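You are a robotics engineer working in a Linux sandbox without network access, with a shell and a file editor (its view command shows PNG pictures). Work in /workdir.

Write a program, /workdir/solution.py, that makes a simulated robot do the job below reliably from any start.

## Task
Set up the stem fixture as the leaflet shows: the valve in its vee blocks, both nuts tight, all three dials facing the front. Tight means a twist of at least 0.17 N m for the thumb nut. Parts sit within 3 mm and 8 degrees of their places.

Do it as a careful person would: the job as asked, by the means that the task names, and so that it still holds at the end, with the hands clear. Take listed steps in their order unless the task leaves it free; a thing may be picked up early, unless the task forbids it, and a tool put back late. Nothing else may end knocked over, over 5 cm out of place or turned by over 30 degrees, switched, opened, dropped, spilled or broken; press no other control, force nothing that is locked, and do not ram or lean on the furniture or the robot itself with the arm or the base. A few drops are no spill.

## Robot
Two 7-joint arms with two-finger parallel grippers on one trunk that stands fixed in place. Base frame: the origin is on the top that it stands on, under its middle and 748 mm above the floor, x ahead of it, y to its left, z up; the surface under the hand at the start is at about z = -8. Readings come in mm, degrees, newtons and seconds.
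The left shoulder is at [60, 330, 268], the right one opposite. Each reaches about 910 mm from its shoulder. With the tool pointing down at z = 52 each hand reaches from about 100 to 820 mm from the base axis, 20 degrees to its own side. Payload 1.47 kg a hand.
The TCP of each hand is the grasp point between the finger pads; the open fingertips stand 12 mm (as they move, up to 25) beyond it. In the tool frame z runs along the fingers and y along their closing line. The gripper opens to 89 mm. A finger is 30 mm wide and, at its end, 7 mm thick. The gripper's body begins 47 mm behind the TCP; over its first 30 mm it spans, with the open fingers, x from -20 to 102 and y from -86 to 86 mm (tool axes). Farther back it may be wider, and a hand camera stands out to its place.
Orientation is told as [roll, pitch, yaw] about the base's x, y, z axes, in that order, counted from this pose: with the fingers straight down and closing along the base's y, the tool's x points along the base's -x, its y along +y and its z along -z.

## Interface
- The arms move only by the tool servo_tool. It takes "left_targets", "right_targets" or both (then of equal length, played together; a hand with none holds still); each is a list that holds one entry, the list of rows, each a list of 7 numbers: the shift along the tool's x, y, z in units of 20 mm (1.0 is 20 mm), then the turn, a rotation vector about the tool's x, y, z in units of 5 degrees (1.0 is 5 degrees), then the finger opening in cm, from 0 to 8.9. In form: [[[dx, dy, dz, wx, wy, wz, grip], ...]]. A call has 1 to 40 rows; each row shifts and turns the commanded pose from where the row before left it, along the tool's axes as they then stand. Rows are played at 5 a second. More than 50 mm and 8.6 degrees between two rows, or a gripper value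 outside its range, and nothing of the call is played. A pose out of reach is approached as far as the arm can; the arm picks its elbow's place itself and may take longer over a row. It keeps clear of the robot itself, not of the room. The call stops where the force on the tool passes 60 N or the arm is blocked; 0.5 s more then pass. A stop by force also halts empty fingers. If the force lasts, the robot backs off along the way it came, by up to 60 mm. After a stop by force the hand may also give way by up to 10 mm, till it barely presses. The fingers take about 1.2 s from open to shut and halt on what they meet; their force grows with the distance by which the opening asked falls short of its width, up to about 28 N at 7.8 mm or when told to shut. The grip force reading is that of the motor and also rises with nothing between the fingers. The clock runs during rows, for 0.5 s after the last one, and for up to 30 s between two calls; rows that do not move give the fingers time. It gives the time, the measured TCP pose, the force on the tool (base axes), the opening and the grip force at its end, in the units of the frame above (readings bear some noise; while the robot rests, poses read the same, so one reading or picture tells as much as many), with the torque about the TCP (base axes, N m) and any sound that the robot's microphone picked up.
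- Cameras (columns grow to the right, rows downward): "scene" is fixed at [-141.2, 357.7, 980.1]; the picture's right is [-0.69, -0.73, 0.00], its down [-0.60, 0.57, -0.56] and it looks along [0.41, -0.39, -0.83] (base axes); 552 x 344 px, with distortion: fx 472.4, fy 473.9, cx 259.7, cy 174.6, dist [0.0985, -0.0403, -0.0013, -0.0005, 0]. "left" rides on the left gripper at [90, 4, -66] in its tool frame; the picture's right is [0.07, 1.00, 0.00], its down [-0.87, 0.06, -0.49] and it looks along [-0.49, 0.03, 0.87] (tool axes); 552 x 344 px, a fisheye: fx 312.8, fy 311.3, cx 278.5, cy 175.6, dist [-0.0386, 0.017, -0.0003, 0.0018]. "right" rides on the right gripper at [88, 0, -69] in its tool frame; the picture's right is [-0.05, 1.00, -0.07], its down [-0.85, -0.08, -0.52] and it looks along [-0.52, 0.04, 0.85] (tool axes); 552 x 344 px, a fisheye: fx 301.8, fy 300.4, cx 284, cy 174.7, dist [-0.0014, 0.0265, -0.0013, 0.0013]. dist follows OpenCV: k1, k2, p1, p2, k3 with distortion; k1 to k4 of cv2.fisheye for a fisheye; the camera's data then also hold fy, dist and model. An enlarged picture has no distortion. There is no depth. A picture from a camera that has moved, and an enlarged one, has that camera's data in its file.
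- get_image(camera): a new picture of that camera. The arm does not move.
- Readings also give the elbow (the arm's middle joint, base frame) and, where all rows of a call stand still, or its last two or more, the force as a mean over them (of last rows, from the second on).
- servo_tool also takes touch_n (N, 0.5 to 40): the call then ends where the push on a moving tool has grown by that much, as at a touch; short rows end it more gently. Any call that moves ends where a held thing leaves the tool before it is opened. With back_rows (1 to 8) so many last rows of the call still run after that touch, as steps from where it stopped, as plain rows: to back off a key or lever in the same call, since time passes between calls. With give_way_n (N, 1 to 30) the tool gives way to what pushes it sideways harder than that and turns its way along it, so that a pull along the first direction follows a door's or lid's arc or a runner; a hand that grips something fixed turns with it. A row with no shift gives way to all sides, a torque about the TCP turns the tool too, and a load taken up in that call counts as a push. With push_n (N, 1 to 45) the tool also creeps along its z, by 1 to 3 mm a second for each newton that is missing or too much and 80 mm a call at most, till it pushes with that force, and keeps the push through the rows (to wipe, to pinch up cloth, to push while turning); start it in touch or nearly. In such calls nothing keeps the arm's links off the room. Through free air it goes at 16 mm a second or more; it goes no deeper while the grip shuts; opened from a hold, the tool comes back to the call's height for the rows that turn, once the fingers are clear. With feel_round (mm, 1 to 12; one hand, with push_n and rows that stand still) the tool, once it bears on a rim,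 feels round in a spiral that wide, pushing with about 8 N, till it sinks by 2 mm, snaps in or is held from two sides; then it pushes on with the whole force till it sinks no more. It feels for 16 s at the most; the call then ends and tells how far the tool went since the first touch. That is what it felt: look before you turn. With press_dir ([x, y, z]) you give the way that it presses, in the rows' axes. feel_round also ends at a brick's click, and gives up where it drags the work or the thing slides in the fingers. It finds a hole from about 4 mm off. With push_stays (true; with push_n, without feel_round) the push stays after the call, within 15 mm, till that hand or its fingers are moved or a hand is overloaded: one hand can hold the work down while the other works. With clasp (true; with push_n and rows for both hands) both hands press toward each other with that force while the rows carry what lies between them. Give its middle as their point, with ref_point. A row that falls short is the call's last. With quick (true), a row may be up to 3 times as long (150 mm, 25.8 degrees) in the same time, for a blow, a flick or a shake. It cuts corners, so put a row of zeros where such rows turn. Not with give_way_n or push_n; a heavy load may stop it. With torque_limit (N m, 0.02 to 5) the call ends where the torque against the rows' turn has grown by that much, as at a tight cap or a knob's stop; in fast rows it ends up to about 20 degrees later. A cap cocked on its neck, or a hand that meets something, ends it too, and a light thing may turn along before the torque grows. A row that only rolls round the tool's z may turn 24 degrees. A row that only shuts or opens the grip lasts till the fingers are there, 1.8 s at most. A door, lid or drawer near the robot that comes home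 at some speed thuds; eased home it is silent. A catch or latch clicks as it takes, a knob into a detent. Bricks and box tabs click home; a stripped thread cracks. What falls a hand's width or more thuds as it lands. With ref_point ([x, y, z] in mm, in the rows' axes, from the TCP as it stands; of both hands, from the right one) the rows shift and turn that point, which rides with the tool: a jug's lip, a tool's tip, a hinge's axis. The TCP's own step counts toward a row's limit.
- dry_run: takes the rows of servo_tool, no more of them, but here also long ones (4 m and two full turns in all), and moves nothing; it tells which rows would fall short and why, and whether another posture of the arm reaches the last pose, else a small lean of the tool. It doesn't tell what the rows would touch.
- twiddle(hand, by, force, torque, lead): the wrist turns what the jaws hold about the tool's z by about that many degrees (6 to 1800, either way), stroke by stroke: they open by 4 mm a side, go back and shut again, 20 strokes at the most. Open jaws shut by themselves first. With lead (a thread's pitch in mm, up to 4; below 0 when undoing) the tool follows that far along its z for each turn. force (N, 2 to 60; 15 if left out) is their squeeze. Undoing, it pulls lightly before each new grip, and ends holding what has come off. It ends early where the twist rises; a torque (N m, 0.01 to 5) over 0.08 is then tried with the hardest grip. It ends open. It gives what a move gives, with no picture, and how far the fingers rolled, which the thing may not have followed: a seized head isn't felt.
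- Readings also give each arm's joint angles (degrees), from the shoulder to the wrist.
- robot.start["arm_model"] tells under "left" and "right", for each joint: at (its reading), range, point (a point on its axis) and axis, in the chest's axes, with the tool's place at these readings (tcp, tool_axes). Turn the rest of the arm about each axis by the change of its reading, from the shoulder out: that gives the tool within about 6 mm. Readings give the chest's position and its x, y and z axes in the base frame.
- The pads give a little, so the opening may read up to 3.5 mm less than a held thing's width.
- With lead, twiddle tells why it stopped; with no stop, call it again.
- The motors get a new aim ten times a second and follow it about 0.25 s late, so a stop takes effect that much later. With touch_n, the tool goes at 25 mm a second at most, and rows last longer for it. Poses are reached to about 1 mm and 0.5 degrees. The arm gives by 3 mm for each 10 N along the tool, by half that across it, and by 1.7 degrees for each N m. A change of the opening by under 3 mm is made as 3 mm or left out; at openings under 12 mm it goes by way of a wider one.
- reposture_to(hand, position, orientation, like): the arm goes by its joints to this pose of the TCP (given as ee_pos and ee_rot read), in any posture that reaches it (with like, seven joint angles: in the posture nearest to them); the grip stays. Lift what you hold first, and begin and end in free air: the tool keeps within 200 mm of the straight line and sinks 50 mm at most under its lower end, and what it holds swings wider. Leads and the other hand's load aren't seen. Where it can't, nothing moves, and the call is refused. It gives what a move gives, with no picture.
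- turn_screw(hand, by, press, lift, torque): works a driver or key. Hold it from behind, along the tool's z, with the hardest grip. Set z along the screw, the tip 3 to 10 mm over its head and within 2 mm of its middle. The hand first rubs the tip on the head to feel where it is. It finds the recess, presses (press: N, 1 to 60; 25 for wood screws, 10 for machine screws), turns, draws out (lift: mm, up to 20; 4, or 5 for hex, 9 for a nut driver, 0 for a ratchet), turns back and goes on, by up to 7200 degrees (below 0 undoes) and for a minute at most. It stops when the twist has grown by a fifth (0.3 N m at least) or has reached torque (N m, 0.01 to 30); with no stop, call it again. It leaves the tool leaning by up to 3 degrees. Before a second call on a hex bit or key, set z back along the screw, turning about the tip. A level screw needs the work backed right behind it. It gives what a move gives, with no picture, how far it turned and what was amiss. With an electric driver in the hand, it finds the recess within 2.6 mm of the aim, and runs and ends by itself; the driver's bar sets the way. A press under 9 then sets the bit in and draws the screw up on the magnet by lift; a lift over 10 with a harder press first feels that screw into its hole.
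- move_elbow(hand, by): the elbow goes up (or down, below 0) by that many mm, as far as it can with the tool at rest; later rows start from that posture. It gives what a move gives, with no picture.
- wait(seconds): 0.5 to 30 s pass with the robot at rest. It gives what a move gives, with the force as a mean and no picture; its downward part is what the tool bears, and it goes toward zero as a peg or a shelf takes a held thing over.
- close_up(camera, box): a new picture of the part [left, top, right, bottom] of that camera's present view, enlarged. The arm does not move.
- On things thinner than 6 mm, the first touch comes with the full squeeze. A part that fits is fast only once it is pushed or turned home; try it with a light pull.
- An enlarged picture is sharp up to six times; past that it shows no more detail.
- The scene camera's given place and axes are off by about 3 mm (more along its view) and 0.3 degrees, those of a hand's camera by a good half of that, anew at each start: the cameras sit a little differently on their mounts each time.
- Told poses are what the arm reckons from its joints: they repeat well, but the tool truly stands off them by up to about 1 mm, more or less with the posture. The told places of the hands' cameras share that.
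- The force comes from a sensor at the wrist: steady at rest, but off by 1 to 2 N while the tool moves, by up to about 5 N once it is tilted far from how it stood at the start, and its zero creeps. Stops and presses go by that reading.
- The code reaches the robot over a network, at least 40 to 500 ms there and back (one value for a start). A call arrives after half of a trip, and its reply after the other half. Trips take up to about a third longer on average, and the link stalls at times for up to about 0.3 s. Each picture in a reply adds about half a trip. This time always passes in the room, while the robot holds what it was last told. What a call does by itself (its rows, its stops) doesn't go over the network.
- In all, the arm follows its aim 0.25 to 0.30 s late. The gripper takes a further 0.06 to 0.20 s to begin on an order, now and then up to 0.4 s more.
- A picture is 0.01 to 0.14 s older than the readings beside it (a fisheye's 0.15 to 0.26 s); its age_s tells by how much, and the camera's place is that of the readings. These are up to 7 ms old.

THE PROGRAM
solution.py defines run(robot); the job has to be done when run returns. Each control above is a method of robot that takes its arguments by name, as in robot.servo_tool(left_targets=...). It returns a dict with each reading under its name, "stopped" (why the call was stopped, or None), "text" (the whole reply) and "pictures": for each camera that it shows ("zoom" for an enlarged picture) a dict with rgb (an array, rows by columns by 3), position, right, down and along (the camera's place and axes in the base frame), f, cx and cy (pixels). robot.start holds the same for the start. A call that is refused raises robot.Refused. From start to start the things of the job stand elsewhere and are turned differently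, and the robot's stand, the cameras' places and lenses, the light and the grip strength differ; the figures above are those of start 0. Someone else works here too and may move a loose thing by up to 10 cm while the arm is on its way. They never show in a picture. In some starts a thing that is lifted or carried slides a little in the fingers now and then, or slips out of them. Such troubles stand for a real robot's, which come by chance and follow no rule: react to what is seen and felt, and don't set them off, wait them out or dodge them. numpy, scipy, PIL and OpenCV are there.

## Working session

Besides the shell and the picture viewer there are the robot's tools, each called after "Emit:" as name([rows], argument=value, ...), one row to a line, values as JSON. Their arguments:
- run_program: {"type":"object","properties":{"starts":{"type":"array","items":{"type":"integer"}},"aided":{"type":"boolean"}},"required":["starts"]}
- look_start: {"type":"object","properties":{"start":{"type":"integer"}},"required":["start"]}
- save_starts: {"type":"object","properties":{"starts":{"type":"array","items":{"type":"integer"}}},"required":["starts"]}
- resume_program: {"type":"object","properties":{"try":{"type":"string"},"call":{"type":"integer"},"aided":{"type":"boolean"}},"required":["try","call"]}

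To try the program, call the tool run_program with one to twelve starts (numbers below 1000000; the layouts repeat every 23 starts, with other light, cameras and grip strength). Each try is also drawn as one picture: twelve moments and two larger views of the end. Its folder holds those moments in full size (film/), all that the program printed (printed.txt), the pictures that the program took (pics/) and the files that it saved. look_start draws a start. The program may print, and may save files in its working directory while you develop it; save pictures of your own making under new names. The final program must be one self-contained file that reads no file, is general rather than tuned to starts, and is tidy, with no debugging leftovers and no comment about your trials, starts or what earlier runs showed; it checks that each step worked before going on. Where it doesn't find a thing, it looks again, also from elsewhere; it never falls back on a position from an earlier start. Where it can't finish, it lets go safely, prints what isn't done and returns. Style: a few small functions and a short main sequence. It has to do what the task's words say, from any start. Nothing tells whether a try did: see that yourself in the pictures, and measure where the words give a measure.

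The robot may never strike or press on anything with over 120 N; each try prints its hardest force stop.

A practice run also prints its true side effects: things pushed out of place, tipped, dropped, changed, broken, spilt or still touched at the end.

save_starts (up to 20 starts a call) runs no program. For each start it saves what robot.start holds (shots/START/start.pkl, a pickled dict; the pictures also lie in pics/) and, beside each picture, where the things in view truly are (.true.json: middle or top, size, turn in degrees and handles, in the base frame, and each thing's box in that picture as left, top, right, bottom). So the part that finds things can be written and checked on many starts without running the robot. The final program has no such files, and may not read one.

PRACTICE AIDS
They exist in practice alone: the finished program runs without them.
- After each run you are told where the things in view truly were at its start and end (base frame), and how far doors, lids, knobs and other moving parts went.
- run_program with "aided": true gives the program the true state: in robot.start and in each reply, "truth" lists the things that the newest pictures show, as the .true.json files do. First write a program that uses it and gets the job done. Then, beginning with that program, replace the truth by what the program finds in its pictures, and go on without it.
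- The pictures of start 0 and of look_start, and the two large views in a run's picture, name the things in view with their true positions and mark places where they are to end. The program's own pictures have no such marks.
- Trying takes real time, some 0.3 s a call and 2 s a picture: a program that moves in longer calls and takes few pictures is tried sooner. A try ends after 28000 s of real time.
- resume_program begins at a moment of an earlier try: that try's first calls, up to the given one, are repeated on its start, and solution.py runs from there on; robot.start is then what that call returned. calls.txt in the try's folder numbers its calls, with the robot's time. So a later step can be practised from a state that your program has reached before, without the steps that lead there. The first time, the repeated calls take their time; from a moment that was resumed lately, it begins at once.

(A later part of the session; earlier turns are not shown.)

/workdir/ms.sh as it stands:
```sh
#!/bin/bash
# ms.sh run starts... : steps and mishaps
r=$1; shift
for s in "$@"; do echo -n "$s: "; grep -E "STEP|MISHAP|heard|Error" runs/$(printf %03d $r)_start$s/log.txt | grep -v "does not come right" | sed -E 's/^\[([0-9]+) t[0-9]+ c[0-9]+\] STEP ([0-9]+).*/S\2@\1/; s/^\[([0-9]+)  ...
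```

Emit:
run_program(starts=[602,603,604,605,606,607,608,609,610,611,612,613], aided=false)

```text
start 602: the program ran to its end; ended at 1660 s after 761 calls; force stops 0; side effects: none; picture: runs/038_start602/film.png
truly, at the start (base frame, mm): vee block middle [113.0, 84.0, 6.0], turned -60.0 degrees; end stop middle [153.0, 254.0, 9.0], turned -128.0 degrees; spacer pillar middle [227.0, 325.0, 15.0], turned 32.0 degrees; vee block middle [292.0, 108.0, 6.0], turned -126.0 degrees; end stop middle [417.0, 114.0, 9.0], turned -75.0 degrees; spacer pillar middle [346.0, 78.0, 15.0], turned 74.0 degrees; gauge bridge middle [480.0, 179.0, -4.0], turned 170.0 degrees; setting valve middle [297.0, -419.0, 18.0], turned 7.0 degrees; gauge bush middle [231.0, -240.0, 0.0], turned -120.0 degrees; dial gauge middle [446.0, -91.0, 4.0], turned -136.0 degrees; gauge bush middle [392.0, -54.0, 0.0], turned 148.0 degrees; dial gauge middle [172.0, -443.0, -1.0], turned 99.0 degrees; gauge bush middle [242.0, -104.0, -1.0], turned -100.0 degrees; dial gauge middle [504.0, -162.0, -1.0], turned -30.0 degrees; thumb nut middle [143.0, 171.0, -3.0], turned -77.0 degrees; thumb nut middle [291.0, 275.0, -3.0], turned -49.0 degrees
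truly, at the end (base frame, mm): vee block middle [310.0, -128.0, 25.0], turned -86.0 degrees; end stop middle [311.0, -152.0, 28.0], turned -168.0 degrees; spacer pillar middle [314.0, -190.0, 34.0], turned -54.0 degrees; vee block middle [304.0, -42.0, 25.0], turned -86.0 degrees; end stop middle [302.0, -6.0, 28.0], turned -115.0 degrees; spacer pillar middle [300.0, 20.0, 34.0], turned 79.0 degrees; gauge bridge middle [307.0, -84.0, 65.0], turned 94.0 degrees; setting valve middle [307.0, -80.0, 37.0], turned -26.0 degrees; gauge bush middle [304.0, -42.0, 69.0], turned -74.0 degrees; dial gauge middle [307.0, -85.0, 84.0], turned -86.0 degrees; gauge bush middle [307.0, -84.0, 69.0], turned 157.0 degrees; dial gauge middle [303.0, -42.0, 84.0], turned -86.0 degrees; gauge bush middle [310.0, -127.0, 69.0], turned -174.0 degrees; dial gauge middle [310.0, -127.0, 84.0], turned -87.0 degrees; thumb nut middle [313.0, -190.0, 77.0], turned 10.0 degrees; thumb nut middle [300.0, 20.0, 77.0], turned -36.0 degrees
cpu 176 wall 2165 pics 129 MB 297

start 603: the program ran to its end; ended at 1717 s after 782 calls; force stops 0; side effects: none; picture: runs/038_start603/film.png
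truly, at the start (base frame, mm): vee block middle [163.0, 281.0, 10.0], turned 53.0 degrees; end stop middle [291.0, 474.0, 12.0], turned 170.0 degrees; spacer pillar middle [492.0, 426.0, 19.0], turned 154.0 degrees; vee block middle [410.0, 260.0, 10.0], turned -135.0 degrees; end stop middle [445.0, 145.0, 12.0], turned 88.0 degrees; spacer pillar middle [222.0, 101.0, 19.0], turned 33.0 degrees; gauge bridge middle [487.0, 207.0, -1.0], turned 88.0 degrees; setting valve middle [234.0, -120.0, 21.0], turned -132.0 degrees; gauge bush middle [549.0, -72.0, 3.0], turned 39.0 degrees; dial gauge middle [422.0, 170.0, 3.0], turned -52.0 degrees; gauge bush middle [261.0, 7.0, 3.0], turned 166.0 degrees; dial gauge middle [148.0, 48.0, 3.0], turned -157.0 degrees; gauge bush middle [101.0, 116.0, 3.0], turned -57.0 degrees; dial gauge middle [359.0, -269.0, 10.0], turned -53.0 degrees; thumb nut middle [455.0, 574.0, 1.0], turned -53.0 degrees; thumb nut middle [412.0, 537.0, 1.0], turned 27.0 degrees
truly, at the end (base frame, mm): vee block middle [325.0, 141.0, 28.0], turned -95.0 degrees; end stop middle [336.0, 262.0, 31.0], turned 66.0 degrees; spacer pillar middle [319.0, 80.0, 37.0], turned -152.0 degrees; vee block middle [333.0, 226.0, 28.0], turned 85.0 degrees; end stop middle [322.0, 116.0, 31.0], turned 69.0 degrees; spacer pillar middle [340.0, 287.0, 37.0], turned 26.0 degrees; gauge bridge middle [330.0, 183.0, 67.0], turned 84.0 degrees; setting valve middle [329.0, 188.0, 40.0], turned -94.0 degrees; gauge bush middle [333.0, 226.0, 72.0], turned -12.0 degrees; dial gauge middle [333.0, 227.0, 86.0], turned -96.0 degrees; gauge bush middle [329.0, 184.0, 72.0], turned -144.0 degrees; dial gauge middle [324.0, 142.0, 86.0], turned -96.0 degrees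; gauge bush middle [325.0, 141.0, 72.0], turned -46.0 degrees; dial gauge middle [329.0, 183.0, 86.0], turned -95.0 degrees; thumb nut middle [318.0, 80.0, 80.0], turned -70.0 degrees; thumb nut middle [339.0, 287.0, 80.0], turned 56.0 degrees
cpu 202 wall 2194 pics 130 MB 269

start 604: the program ran to its end; ended at 1680 s after 753 calls; force stops 0; side effects: none; picture: runs/038_start604/film.png
truly, at the start (base frame, mm): vee block middle [248.0, 142.0, 7.0], turned -85.0 degrees; end stop middle [238.0, 41.0, 10.0], turned 57.0 degrees; spacer pillar middle [200.0, 350.0, 16.0], turned -78.0 degrees; vee block middle [244.0, 179.0, 7.0], turned -79.0 degrees; end stop middle [246.0, -109.0, 10.0], turned -165.0 degrees; spacer pillar middle [364.0, 283.0, 16.0], turned -31.0 degrees; gauge bridge middle [408.0, 56.0, -3.0], turned 81.0 degrees; setting valve middle [305.0, -340.0, 19.0], turned -111.0 degrees; gauge bush middle [345.0, -345.0, 8.0], turned -30.0 degrees; dial gauge middle [375.0, -107.0, 0.0], turned -177.0 degrees; gauge bush middle [234.0, -218.0, 1.0], turned -26.0 degrees; dial gauge middle [373.0, -460.0, 0.0], turned 102.0 degrees; gauge bush middle [501.0, -216.0, 1.0], turned -100.0 degrees; dial gauge middle [484.0, -86.0, 0.0], turned 90.0 degrees; thumb nut middle [208.0, 295.0, -2.0], turned -36.0 degrees; thumb nut middle [316.0, 273.0, -2.0], turned 167.0 degrees
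truly, at the end (base frame, mm): vee block middle [297.0, 1.0, 26.0], turned -86.0 degrees; end stop middle [294.0, 36.0, 29.0], turned 90.0 degrees; spacer pillar middle [306.0, -145.0, 35.0], turned -16.0 degrees; vee block middle [303.0, -83.0, 26.0], turned -86.0 degrees; spacer pillar middle [293.0, 62.0, 35.0], turned -102.0 degrees; gauge bridge middle [299.0, -41.0, 65.0], turned 94.0 degrees; setting valve middle [299.0, -36.0, 38.0], turned 101.0 degrees; gauge bush middle [300.0, -40.0, 69.0], turned 13.0 degrees; dial gauge middle [302.0, -83.0, 84.0], turned -86.0 degrees; gauge bush middle [297.0, 2.0, 70.0], turned 26.0 degrees; dial gauge middle [297.0, 2.0, 84.0], turned -86.0 degrees; gauge bush middle [303.0, -83.0, 70.0], turned 144.0 degrees; dial gauge middle [299.0, -40.0, 84.0], turned -86.0 degrees; thumb nut middle [306.0, -144.0, 77.0], turned 52.0 degrees; thumb nut middle [293.0, 62.0, 77.0], turned -130.0 degrees
cpu 199 wall 2208 pics 119 MB 307

start 605: the simulator could not run this start; take another

start 606: the program ran to its end; ended at 936 s after 552 calls; force stops 0; side effects: none; picture: runs/038_start606/film.png
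truly, at the start (base frame, mm): vee block middle [217.0, -47.0, 11.0], turned -96.0 degrees; end stop middle [209.0, 223.0, 14.0], turned -177.0 degrees; spacer pillar middle [226.0, 322.0, 20.0], turned 92.0 degrees; vee block middle [194.0, 16.0, 11.0], turned -125.0 degrees; end stop middle [447.0, -180.0, 14.0], turned 50.0 degrees; spacer pillar middle [510.0, 163.0, 20.0], turned 46.0 degrees; gauge bridge middle [476.0, 51.0, 1.0], turned 175.0 degrees; setting valve middle [194.0, -473.0, 23.0], turned -118.0 degrees; gauge bush middle [464.0, -502.0, 4.0], turned -5.0 degrees; dial gauge middle [213.0, -306.0, 4.0], turned 27.0 degrees; gauge bush middle [90.0, -231.0, 4.0], turned 82.0 degrees; dial gauge middle [374.0, -272.0, 4.0], turned -123.0 degrees; gauge bush middle [390.0, -230.0, 4.0], turned 171.0 degrees; dial gauge middle [290.0, -533.0, 12.0], turned -154.0 degrees; thumb nut middle [169.0, 152.0, 2.0], turned -104.0 degrees; thumb nut middle [299.0, 185.0, 2.0], turned -102.0 degrees
truly, at the end (base frame, mm): vee block middle [279.0, -210.0, 30.0], turned 85.0 degrees; end stop middle [400.0, 160.0, 14.0], turned 80.0 degrees; spacer pillar middle [226.0, 322.0, 20.0], turned 92.0 degrees; vee block middle [287.0, -121.0, 30.0], turned -95.0 degrees; end stop middle [291.0, -84.0, 33.0], turned 134.0 degrees; spacer pillar middle [510.0, 163.0, 20.0], turned 46.0 degrees; gauge bridge middle [476.0, 51.0, 1.0], turned 175.0 degrees; setting valve middle [194.0, -473.0, 23.0], turned -118.0 degrees; gauge bush middle [464.0, -502.0, 4.0], turned -5.0 degrees; dial gauge middle [213.0, -306.0, 4.0], turned 27.0 degrees; gauge bush middle [90.0, -231.0, 4.0], turned 82.0 degrees; dial gauge middle [377.0, -276.0, 4.0], turned -115.0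 degrees; gauge bush middle [390.0, -230.0, 4.0], turned 171.0 degrees; dial gauge middle [290.0, -533.0, 12.0], turned -154.0 degrees; thumb nut middle [169.0, 152.0, 2.0], turned -104.0 degrees; thumb nut middle [299.0, 185.0, 2.0], turned -102.0 degrees
CUT too many mishaps
cpu 166 wall 1077 pics 102 MB 205

start 607: the simulator could not run this start; take another

start 608: the program ran to its end; ended at 1546 s after 700 calls; force stops 0; side effects: none; picture: runs/038_start608/film.png
truly, at the start (base frame, mm): vee block middle [178.0, 4.0, 10.0], turned -114.0 degrees; end stop middle [447.0, -23.0, 13.0], turned -15.0 degrees; spacer pillar middle [229.0, 231.0, 19.0], turned 136.0 degrees; vee block middle [282.0, 145.0, 10.0], turned -51.0 degrees; end stop middle [44.0, 141.0, 13.0], turned 142.0 degrees; spacer pillar middle [461.0, 77.0, 19.0], turned -63.0 degrees; gauge bridge middle [432.0, 265.0, -1.0], turned -102.0 degrees; setting valve middle [211.0, -477.0, 22.0], turned -116.0 degrees; gauge bush middle [206.0, -164.0, 3.0], turned 171.0 degrees; dial gauge middle [379.0, -504.0, 49.0], turned -80.0 degrees; gauge bush middle [455.0, -488.0, 3.0], turned 111.0 degrees; dial gauge middle [314.0, -131.0, 22.0], turned -61.0 degrees; gauge bush middle [381.0, -213.0, 3.0], turned -102.0 degrees; dial gauge middle [521.0, -475.0, 3.0], turned 86.0 degrees; thumb nut middle [264.0, 180.0, 1.0], turned -29.0 degrees; thumb nut middle [303.0, 198.0, 1.0], turned -57.0 degrees
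truly, at the end (base frame, mm): vee block middle [295.0, -163.0, 29.0], turned -89.0 degrees; end stop middle [293.0, -37.0, 32.0], turned 31.0 degrees; spacer pillar middle [296.0, -227.0, 38.0], turned 120.0 degrees; vee block middle [294.0, -75.0, 29.0], turned -89.0 degrees; end stop middle [295.0, -189.0, 32.0], turned 110.0 degrees; spacer pillar middle [292.0, -11.0, 38.0], turned -1.0 degrees; gauge bridge middle [294.0, -119.0, 70.0], turned 91.0 degrees; setting valve middle [294.0, -114.0, 42.0], turned 1.0 degrees; gauge bush middle [295.0, -163.0, 75.0], turned 98.0 degrees; dial gauge middle [294.0, -119.0, 90.0], turned -89.0 degrees; gauge bush middle [293.0, -75.0, 75.0], turned -157.0 degrees; dial gauge middle [293.0, -75.0, 90.0], turned -89.0 degrees; gauge bush middle [295.0, -119.0, 75.0], turned -64.0 degrees; dial gauge middle [295.0, -163.0, 90.0], turned -89.0 degrees; thumb nut middle [296.0, -226.0, 83.0], turned 74.0 degrees; thumb nut middle [292.0, -11.0, 83.0], turned -88.0 degrees
cpu 133 wall 2003 pics 111 MB 291

start 609: the program ran to its end; ended at 3305 s after 1597 calls; force stops 0; side effects: none; picture: runs/038_start609/film.png
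truly, at the start (base frame, mm): vee block middle [485.0, -132.0, 13.0], turned -24.0 degrees; end stop middle [243.0, -145.0, 16.0], turned 146.0 degrees; spacer pillar middle [476.0, 58.0, 22.0], turned -149.0 degrees; vee block middle [350.0, -47.0, 13.0], turned 5.0 degrees; end stop middle [357.0, -103.0, 16.0], turned -13.0 degrees; spacer pillar middle [570.0, 30.0, 22.0], turned 145.0 degrees; gauge bridge middle [289.0, 150.0, 3.0], turned -17.0 degrees; setting valve middle [885.0, -76.0, 24.0], turned -17.0 degrees; gauge bush middle [711.0, 40.0, 6.0], turned -160.0 degrees; dial gauge middle [482.0, -194.0, 6.0], turned 140.0 degrees; gauge bush middle [870.0, -208.0, 6.0], turned -74.0 degrees; dial gauge middle [922.0, 144.0, 10.0], turned -136.0 degrees; gauge bush middle [696.0, -148.0, 6.0], turned -3.0 degrees; dial gauge middle [650.0, 109.0, 6.0], turned 163.0 degrees; thumb nut middle [293.0, 41.0, 4.0], turned -145.0 degrees; thumb nut middle [219.0, -47.0, 4.0], turned 7.0 degrees
truly, at the end (base frame, mm): vee block middle [621.0, -40.0, 31.0], turned -4.0 degrees; end stop middle [501.0, -31.0, 34.0], turned 98.0 degrees; spacer pillar middle [475.0, -29.0, 40.0], turned 162.0 degrees; vee block middle [536.0, -34.0, 31.0], turned -4.0 degrees; end stop middle [646.0, -41.0, 34.0], turned -68.0 degrees; spacer pillar middle [682.0, -43.0, 40.0], turned 168.0 degrees; gauge bridge middle [578.0, -37.0, 70.0], turned -4.0 degrees; setting valve middle [574.0, -36.0, 43.0], turned -94.0 degrees; gauge bush middle [535.0, -34.0, 75.0], turned 173.0 degrees; dial gauge middle [578.0, -37.0, 89.0], turned -4.0 degrees; gauge bush middle [620.0, -39.0, 75.0], turned -52.0 degrees; dial gauge middle [927.0, 142.0, 10.0], turned -133.0 degrees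; dial gauge middle [536.0, -34.0, 89.0], turned -3.0 degrees; thumb nut middle [682.0, -44.0, 83.0], turned 170.0 degrees; thumb nut middle [475.0, -30.0, 83.0], turned -5.0 degrees; gauge board middle [886.0, -2.0, 21.0], turned 0.0 degrees
CUT too many mishaps
cpu 560 wall 3728 pics 253 MB 281

start 610: the program ran to its end; ended at 2174 s after 1042 calls; force stops 0; side effects: none; picture: runs/038_start610/film.png
truly, at the start (base frame, mm): vee block middle [208.0, -44.0, 9.0], turned -102.0 degrees; end stop middle [218.0, 53.0, 12.0], turned 5.0 degrees; spacer pillar middle [641.0, -56.0, 18.0], turned 154.0 degrees; vee block middle [357.0, 0.0, 9.0], turned -77.0 degrees; end stop middle [480.0, -271.0, 12.0], turned -139.0 degrees; spacer pillar middle [347.0, -86.0, 18.0], turned -7.0 degrees; gauge bridge middle [446.0, 99.0, -1.0], turned -79.0 degrees; setting valve middle [125.0, -553.0, 21.0], turned -29.0 degrees; gauge bush middle [387.0, -481.0, 3.0], turned 148.0 degrees; dial gauge middle [364.0, -181.0, 21.0], turned -140.0 degrees; gauge bush middle [383.0, -297.0, 3.0], turned 101.0 degrees; dial gauge middle [195.0, -436.0, 4.0], turned 174.0 degrees; gauge bush middle [345.0, -730.0, 3.0], turned -134.0 degrees; dial gauge middle [193.0, -514.0, 10.0], turned 9.0 degrees; thumb nut middle [317.0, 157.0, 1.0], turned -121.0 degrees; thumb nut middle [374.0, 80.0, 1.0], turned -84.0 degrees
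truly, at the end (base frame, mm): vee block middle [314.0, -181.0, 28.0], turned -95.0 degrees; end stop middle [318.0, -145.0, 31.0], turned 4.0 degrees; spacer pillar middle [302.0, -328.0, 37.0], turned -15.0 degrees; vee block middle [307.0, -266.0, 28.0], turned 85.0 degrees; end stop middle [305.0, -291.0, 31.0], turned -108.0 degrees; spacer pillar middle [320.0, -120.0, 37.0], turned 46.0 degrees; gauge bridge middle [311.0, -223.0, 68.0], turned -95.0 degrees; setting valve middle [311.0, -219.0, 40.0], turned -5.0 degrees; gauge bush middle [315.0, -181.0, 72.0], turned -111.0 degrees; dial gauge middle [314.0, -181.0, 87.0], turned -95.0 degrees; gauge bush middle [311.0, -224.0, 72.0], turned 134.0 degrees; dial gauge middle [311.0, -224.0, 87.0], turned -97.0 degrees; gauge bush middle [307.0, -266.0, 72.0], turned -166.0 degrees; dial gauge middle [307.0, -266.0, 87.0], turned -95.0 degrees; thumb nut middle [302.0, -328.0, 80.0], turned 160.0 degrees; thumb nut middle [320.0, -120.0, 80.0], turned -104.0 degrees
cpu 222 wall 2601 pics 163 MB 309

start 611: the program ran to its end; ended at 1724 s after 785 calls; force stops 0; side effects: none; picture: runs/038_start611/film.png
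truly, at the start (base frame, mm): vee block middle [229.0, 361.0, 9.0], turned -83.0 degrees; end stop middle [440.0, 205.0, 12.0], turned -1.0 degrees; spacer pillar middle [592.0, 421.0, 19.0], turned -82.0 degrees; vee block middle [404.0, 368.0, 9.0], turned -129.0 degrees; end stop middle [538.0, 465.0, 12.0], turned -129.0 degrees; spacer pillar middle [473.0, 283.0, 19.0], turned -36.0 degrees; gauge bridge middle [102.0, 507.0, -1.0], turned 92.0 degrees; setting valve middle [283.0, -95.0, 21.0], turned -152.0 degrees; gauge bush middle [468.0, 169.0, 3.0], turned 43.0 degrees; dial gauge middle [199.0, -109.0, 4.0], turned 67.0 degrees; gauge bush middle [187.0, 188.0, 3.0], turned 58.0 degrees; dial gauge middle [471.0, 58.0, 16.0], turned 161.0 degrees; gauge bush middle [418.0, -84.0, 10.0], turned 40.0 degrees; dial gauge middle [311.0, -217.0, 10.0], turned 105.0 degrees; thumb nut middle [427.0, 483.0, 0.0], turned -105.0 degrees; thumb nut middle [319.0, 552.0, 0.0], turned -120.0 degrees
truly, at the end (base frame, mm): vee block middle [310.0, 161.0, 28.0], turned 86.0 degrees; end stop middle [320.0, 284.0, 31.0], turned -50.0 degrees; spacer pillar middle [305.0, 99.0, 37.0], turned 113.0 degrees; vee block middle [317.0, 248.0, 28.0], turned 86.0 degrees; end stop middle [308.0, 136.0, 31.0], turned 121.0 degrees; spacer pillar middle [322.0, 310.0, 37.0], turned 48.0 degrees; gauge bridge middle [313.0, 205.0, 68.0], turned -94.0 degrees; setting valve middle [314.0, 210.0, 40.0], turned 85.0 degrees; gauge bush middle [314.0, 206.0, 73.0], turned 40.0 degrees; dial gauge middle [313.0, 205.0, 88.0], turned -95.0 degrees; gauge bush middle [311.0, 162.0, 73.0], turned 8.0 degrees; dial gauge middle [316.0, 249.0, 88.0], turned -94.0 degrees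; gauge bush middle [317.0, 249.0, 73.0], turned 5.0 degrees; dial gauge middle [310.0, 162.0, 88.0], turned -94.0 degrees; thumb nut middle [305.0, 99.0, 81.0], turned -147.0 degrees; thumb nut middle [322.0, 310.0, 81.0], turned -176.0 degrees
cpu 162 wall 2150 pics 126 MB 280

start 612: the program ran to its end; ended at 2125 s after 1073 calls; force stops 1, the hardest at 90 N; side effects: none; picture: runs/038_start612/film.png
truly, at the start (base frame, mm): vee block middle [308.0, 537.0, 13.0], turned -77.0 degrees; end stop middle [383.0, 244.0, 15.0], turned -75.0 degrees; spacer pillar middle [266.0, 393.0, 22.0], turned -95.0 degrees; vee block middle [374.0, 447.0, 13.0], turned -47.0 degrees; end stop middle [150.0, 485.0, 15.0], turned -63.0 degrees; spacer pillar middle [160.0, 293.0, 22.0], turned 129.0 degrees; gauge bridge middle [474.0, 695.0, 2.0], turned 89.0 degrees; setting valve middle [190.0, -94.0, 24.0], turned -171.0 degrees; gauge bush middle [454.0, 169.0, 6.0], turned 29.0 degrees; dial gauge middle [308.0, 91.0, 13.0], turned 19.0 degrees; gauge bush middle [406.0, 58.0, 6.0], turned 85.0 degrees; dial gauge middle [140.0, 136.0, 5.0], turned -166.0 degrees; gauge bush middle [484.0, 108.0, 6.0], turned 153.0 degrees; dial gauge middle [466.0, -42.0, 5.0], turned 101.0 degrees; thumb nut middle [262.0, 490.0, 4.0], turned -71.0 degrees; thumb nut middle [354.0, 573.0, 4.0], turned -43.0 degrees
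truly, at the end (base frame, mm): vee block middle [307.0, 287.0, 31.0], turned 93.0 degrees; end stop middle [305.0, 324.0, 34.0], turned -160.0 degrees; spacer pillar middle [305.0, 350.0, 41.0], turned -64.0 degrees; vee block middle [311.0, 200.0, 31.0], turned -87.0 degrees; end stop middle [313.0, 175.0, 35.0], turned 150.0 degrees; spacer pillar middle [315.0, 138.0, 41.0], turned 101.0 degrees; gauge bridge middle [310.0, 244.0, 71.0], turned 93.0 degrees; setting valve middle [309.0, 248.0, 44.0], turned 3.0 degrees; gauge bush middle [310.0, 244.0, 76.0], turned 23.0 degrees; dial gauge middle [310.0, 244.0, 91.0], turned -87.0 degrees; gauge bush middle [308.0, 287.0, 76.0], turned 59.0 degrees; dial gauge middle [313.0, 200.0, 91.0], turned -87.0 degrees; gauge bush middle [313.0, 200.0, 76.0], turned -36.0 degrees; dial gauge middle [308.0, 287.0, 91.0], turned -87.0 degrees; thumb nut middle [304.0, 349.0, 84.0], turned 99.0 degrees; thumb nut middle [315.0, 138.0, 84.0], turned 80.0 degrees
cpu 238 wall 2685 pics 165 MB 309

start 613: the program ran to its end; ended at 1632 s after 795 calls; force stops 0; side effects: none; picture: runs/038_start613/film.png
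truly, at the start (base frame, mm): vee block middle [240.0, 297.0, 6.0], turned -73.0 degrees; end stop middle [429.0, 211.0, 9.0], turned 13.0 degrees; spacer pillar middle [357.0, 176.0, 15.0], turned 70.0 degrees; vee block middle [304.0, 327.0, 6.0], turned -100.0 degrees; end stop middle [433.0, 325.0, 9.0], turned -150.0 degrees; spacer pillar middle [464.0, 34.0, 15.0], turned -150.0 degrees; gauge bridge middle [418.0, 402.0, -4.0], turned 176.0 degrees; setting valve middle [268.0, -168.0, 17.0], turned -12.0 degrees; gauge bush middle [477.0, -297.0, -1.0], turned 111.0 degrees; dial gauge middle [195.0, 133.0, -1.0], turned -49.0 degrees; gauge bush middle [223.0, 233.0, -1.0], turned 12.0 degrees; dial gauge middle [269.0, -24.0, 1.0], turned -169.0 degrees; gauge bush middle [366.0, -290.0, -1.0], turned -98.0 degrees; dial gauge middle [460.0, 108.0, -1.0], turned 118.0 degrees; thumb nut middle [166.0, 488.0, -3.0], turned -112.0 degrees; thumb nut middle [301.0, 466.0, -3.0], turned 106.0 degrees
truly, at the end (base frame, mm): vee block middle [290.0, 183.0, 25.0], turned -91.0 degrees; end stop middle [287.0, 73.0, 27.0], turned -63.0 degrees; spacer pillar middle [286.0, 36.0, 33.0], turned 8.0 degrees; vee block middle [288.0, 98.0, 25.0], turned 89.0 degrees; end stop middle [292.0, 219.0, 27.0], turned 137.0 degrees; spacer pillar middle [293.0, 245.0, 33.0], turned -136.0 degrees; gauge bridge middle [289.0, 140.0, 64.0], turned 88.0 degrees; setting valve middle [289.0, 147.0, 36.0], turned 66.0 degrees; gauge bush middle [290.0, 183.0, 68.0], turned -179.0 degrees; dial gauge middle [290.0, 183.0, 83.0], turned -92.0 degrees; gauge bush middle [288.0, 97.0, 68.0], turned 102.0 degrees; dial gauge middle [288.0, 97.0, 83.0], turned -92.0 degrees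; gauge bush middle [289.0, 140.0, 68.0], turned -49.0 degrees; dial gauge middle [289.0, 140.0, 83.0], turned -92.0 degrees; thumb nut middle [286.0, 37.0, 76.0], turned -89.0 degrees; thumb nut middle [292.0, 245.0, 76.0], turned -169.0 degrees
cpu 155 wall 2041 pics 123 MB 304
```

```bash
cd /workdir; ./ms.sh 38 602 603 604 608 610 611 612 613 | sed -E 's/S[0-9]+@[0-9]+ ?//g' | cut -c1-520; ./ms.sh 38 606 | cut -c1-600
```

```text
602: [460 fingers did not get hold of the bush] [473 fingers did not get hold of the bush] 
603: 
604: 
608: 
610: [225 stopped in row 7 (right hand): the held thing le] [268 stopped in row 5 (right hand): the held thing le] [482 stopped in row 5 (right hand): the held thing le] [655 stopped in row 12 (right hand): the held thing l] [857 dial does not find its bush] 
611: [386 fingers did not get hold of the nut] [397 nut is not where it was] [505 fingers did not get hold of the bush] [518 fingers did not get hold of the bush] 
612: [191 stopped in row 4 (left hand): the held thing lef] [359 stopped in row 3 (left hand): the force on the t] [379 fingers did not get hold of the bridge] [390 bridge is not where it was] [573 stopped in row 1 (left hand): the held thing lef] [648 stopped in row 4 (left hand): the held thing lef] [718 dial does not find its bush] [842 dial does not find its bush] 
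613: [139 stopped in row 5 (left hand): the held thing lef] 
606: S0@143 S1@167 [204 stopped in row 16 (right hand): the held thing l] [218 vee block does not sit at its place] S2@323 [337 stopped in row 10 (right hand): the held thing l] [360 stopped in row 7 (left hand): the held thing lef] S3@475 [538 left arm cannot get out of the way] [539 left arm cannot get out of the way] [540 left arm cannot get out of the way] [541 left arm cannot get out of the way] [542 left arm cannot get out of the way] [543 left arm cannot get out of the way] [544 left arm cannot get out of the way] [545 left arm cannot get out of the way] [546 left arm cannot get out of 
```

```bash
cd /workdir && J=1 ./lg.sh 38 606 526 539 330 | grep -vE 'refine|plan_move| err | pic |track|small|free_spot' | tail -14; echo; J=1 ./lg.sh 38 612 345 361 300 | grep -vE 'refine| err |track|small|free_spot'; sed -n '/def share_room/,$p' src/f_bench.py
```

```text
[526] . l 3 [255.6 88.7 45.7] [2 -23 -61] F [0.5 -0.2 -0.4] w 19.2 J [21 -7 47 162 115 -1 73] 
[528] . l 34 [381.7 150. 42.1] [-1 67 -151] F [1.9 -0.8 -0.2] w 19.2 J [99 56 -24 130 118 -48 -8] 
[530] in_hand [[7.69 end stop(400.1 160.4 33.9|x30 z1/-96) left 19.45 (255.6 87.6 25.3|x119 z157/-55) (382.0 149.6 22.3|x30 z112/30)] v100 (-0.2 -0.2 22.8|x-0 z113/-0)] -> [(-0.0 0.0 22.8|x-0 z113/0) True]
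[531] . l 1 [381.4 149.1 42.8] [1 67 -149] F [1.9 -0.6 -0.2] w 19.2 J [99 55 -24 130 118 -48 -7] 
[532] . l 10 {'touch_n': 3.5} [381.8 149.1 23.6] [1 67 -149] F [1.7 -0.6 1. ] w 19.2 J [98 59 -23 128 118 -47 -5] @10 TOUCH
[532] lower [left (381.8 149.6 22.7|x30 z113/30)] -> 0.92
[533] . l 1 [381.8 149.1 23.5] [1 67 -149] F [1.8 -0.6 0.4] w 28.4 J [98 59 -23 128 118 -47 -5] 
[534] . l 5 [381.7 150.5 78.7] [1 67 -149] F [1.9 -0.7 0.5] w 28.4 J [99 48 -26 133 116 -50 -10] 
[535] . l 1 [382.1 150.3 78.3] [0 67 -150] F [1.9 -0.5 0.4] w 88.1 J [98 48 -25 133 117 -51 -11] 
[537] confirm [end stop(400.0 159.7 13.8|x31 z0/-142) [v101]] -> None
[538] dry left hand would fall short: row 17, 18, 19, 20, 21 (row 17: joint 6, 7 at its end (1 is at the shoulder); short by 15.0 mm and 2.0 degrees; another posture of the arm reaches the last pose)
[538] MISHAP the left arm cannot get out of the way
[539] dry left hand would fall short: row 17, 18, 19, 20, 21 (row 17: joint 6, 7 at its end (1 is at the shoulder); short by 15.0 mm and 2.0 degrees; another posture of the arm reaches the last pose)
[539] MISHAP the left arm cannot get out of the way

[345] . l 1 [320.6 129.1 112.9] [0 -30 123] F [0.4 0.7 0.7] w 87.6 J [9 8 34 129 -11 75 -7] 
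[347] pic 65 left [315.3 137.9 40.6] 52 f 760
[347] check_seat [pillar(315.3 137.9 40.6|x-27 z0/-87)] -> None
[347] STEP 7 bridge 0
[347] plan_move [bush(455.1 168.8 5.9|x-1 z0/77) <(288, 4, 4)> [0.00 2.00 7.00 0.00 2.00 7.00]] -> [0.67 bush(455.1 168.8 5.9|x-1 z0/77) left 20.58 (455.1 168.8 31.4|x-16 z180/-103) (500.0 -60.0 31.4|x-30 z180/150)]
[347] plan_move [bush(406.7 58.4 5.9|x0 z0/120) <(288, 4, 4)> [0.00 2.00 7.00 0.00 2.00 7.00]] -> [0.68 bush(406.7 58.4 5.9|x0 z0/120) left 20.58 (406.7 58.4 31.4|x-45 z180/-60) (500.0 -60.0 31.4|x-30 z180/150)]
[347] plan_move [bush(484.8 108.2 5.9|x-1 z0/138) <(288, 4, 4)> [0.00 2.00 7.00 0.00 2.00 7.00]] -> [0.71 bush(484.8 108.2 5.9|x-1 z0/138) left 20.58 (484.8 108.2 31.4|x-31 z180/-42) (500.0 -60.0 31.4|x-30 z180/150)]
[347] plan_move [dial(137.0 153.4 8.5|x-165 z92/106) <(48, 4, 4)> [0.00 0.00 0.00 0.00 0.00 0.00]] -> [2.38 dial(137.0 153.4 8.5|x-165 z92/106) left 37.84 (142.5 149.4 31.6|x-77 z164/144) (490.2 -54.3 28.6|x-30 z165/150)]
[347] plan_move [bridge(475.6 695.5 2.1|x89 z0/-135) <(4, 4, 4)> [0. 0. 0. 0.]] -> [1.45 bridge(475.6 695.5 2.1|x89 z0/-135) left 29.87 (475.6 695.5 24.3|x89 z180/45) (309.8 243.7 93.6|x-87 z180/93)]
[347] plan_move [bridge(475.6 695.5 2.1|x89 z0/-135) <(4, 4, 4)> [0. 0. 0. 0.]] -> [1.45 bridge(475.6 695.5 2.1|x89 z0/-135) left 29.87 (475.6 695.5 24.3|x89 z180/45) (309.8 243.7 93.6|x-87 z180/93)]
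[347] plan_move [bridge(475.6 695.5 2.1|x89 z0/-135) <(4, 4, 4)> [0. 0. 0. 0.]] -> [1.45 bridge(475.6 695.5 2.1|x89 z0/-135) left 29.87 (475.6 695.5 24.3|x89 z180/45) (309.8 243.7 93.6|x-87 z180/93)]
[348] . l 1 [320.6 129.1 112.8] [0 -30 123] F [0.3 0.6 0.7] w 39.3 J [9 8 34 129 -11 75 -7] 
[352] . l 27 [477.9 695.4 74.4] [0 0 -91] F [0.4 0.2 0. ] w 87.9 J [-34 27 -8 107 5 46 44] 
[354] pic 66 left [475.6 695.5 2.1] 146 f 268
[354] confirm [bridge(474.6 695.6 2.1|x89 z0/-115) [v66]] -> None
[355] . l 1 [477.1 695.1 74.3] [0 0 -91] F [0.1 0.2 0.2] w 38.7 J [-34 27 -8 107 5 46 44] 
[356] . l 1 [474.3 695.6 69.4] [0 0 -91] F [0.2 0.2 0.1] w 38.7 J [-34 27 -8 108 6 45 44] 
[357] . l 12 {'touch_n': 4} [474.6 695.8 23.8] [0 0 -91] F [0.2 0.1 0.2] w 38.7 J [-34 33 -8 108 7 39 43] 
[358] . l 1 [474.5 695.7 23.5] [0 0 -91] F [0. 0.2 0. ] w 30.4 J [-34 33 -8 109 7 39 43] 
[359] . l 3 [474.3 695.9 32.5] [0 0 -91] F [0.1 0.3 2.9] w 31.7 J [-34 32 -8 109 7 40 43] @3 the force on the tool passed its limit at 90 N (the readings are from after the stop); the commanded pose is now the measured one
[359] MISHAP @3 the force on the tool passed its limit at 90 N (the readings are from after the stop); the commanded pose is now the measured one
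[360] . l 1 [473.9 695.8 32.2] [0 0 -91] F [-1.5 -0.4 3.2] w 0.0 J [-34 32 -8 109 6 40 43] 
    def share_room(self):
        """Gives each arm a berth to wait in, out at its side or else high up, and the things to keep its links off."""
        wall = self.named('wall')[0]
        for hand, other in zip(self.hands, self.hands[::-1]):
            berths = np.array([shift(*hand.shoulder) @ turn(swung * hand.outward * Z) @ shift(out, 0, up)
                               @ turn(100 * hand.outward * Z) @ DOWN for swung, out, up in BERTHS])
            clear = self.relief().headroom(berths, lathe([(100, -30), (170, 0)]))[0] > 0
            hand.berth = berths[clear.argmax() if clear.any() else -1]
            hand.cramped = wall.shape.outside(apply(inv(wall.pose), [hand.shoulder]))[0] < 400
            other.obstacles = self.named('wall', 'leaflet') + [Thing('hand', shape_of('hand', 1.), hand.berth),
                                                               Thing('work', shape_of('work', 1.), self.plate.pose)]

    def park(self, hand):
        if not hand.parked and not self.travel(hand, hand.berth, self.relief()):
            raise Mishap(f'the {hand.side} arm cannot get out of the way')

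    def make_room(self, hand):
        self.park(self.hands[hand is self.hands[0]])

    def screened(self, point, others):
        """For each other point: whether a fixed thing stands between it and this point."""
        return np.any([hidden(thing, others, point) for thing in self.things
                       if thing.fixed and thing.shape.outside(apply(inv(thing.pose), [point]))[0] > 2], 0)

    def picture(self, hand, point, radius):
        hand.settle()
        view = hand.picture(point, radius)
        view.screens = self.named('robot', 'leaflet')
        return view

    def aim(self, point, away, direction=Z, hands=None):
        """Brings a camera to look at a point from about that direction; gives the hand that carries it."""
        lines = apply(swing(Z, direction), SIGHT_LINES)
        lines = list(lines[~self.screened(point, point + away * lines)])
        relief, options = self.relief(), {}
        for hand in hands or self.hands:
            held = spins(18) @ DOWN @ turn(20 * Y) @ shift(*-hand.mount[:3, 3])
            poses = np.vstack([shift(*point + away * line) @ swing(Z, line) @ held for line in lines or [Z]])
            costs = ((angle(apply_each(poses, hand.mount[:3, 3]) - point, direction) / 28) ** 2 + .5 * hand.parked
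                     + abs(hand.posture(poses)[2] - hand.roll) / 300)
            clear = relief.headroom(poses, 1.25 * hand.skin(88, 88)[::3])[2] > 25
            options[hand] = poses, np.where(clear, costs, np.inf)
        for _ in range(8):
            totals = {hand: costs + hand.strain(poses) for hand, (poses, costs) in options.items()}
            hand = min(totals, key=lambda h: totals[h].min())
            if np.isfinite(totals[hand].min()):
                self.make_room(hand)
                if self.travel(hand, options[hand][0][totals[hand].argmin()], relief):
                    return hand
        raise Mishap('no camera can be brought to look there')

    def look(self, point, radius, away, direction=Z, hands=None):
        return self.picture(self.aim(point, away, direction, hands), point, radius)
```

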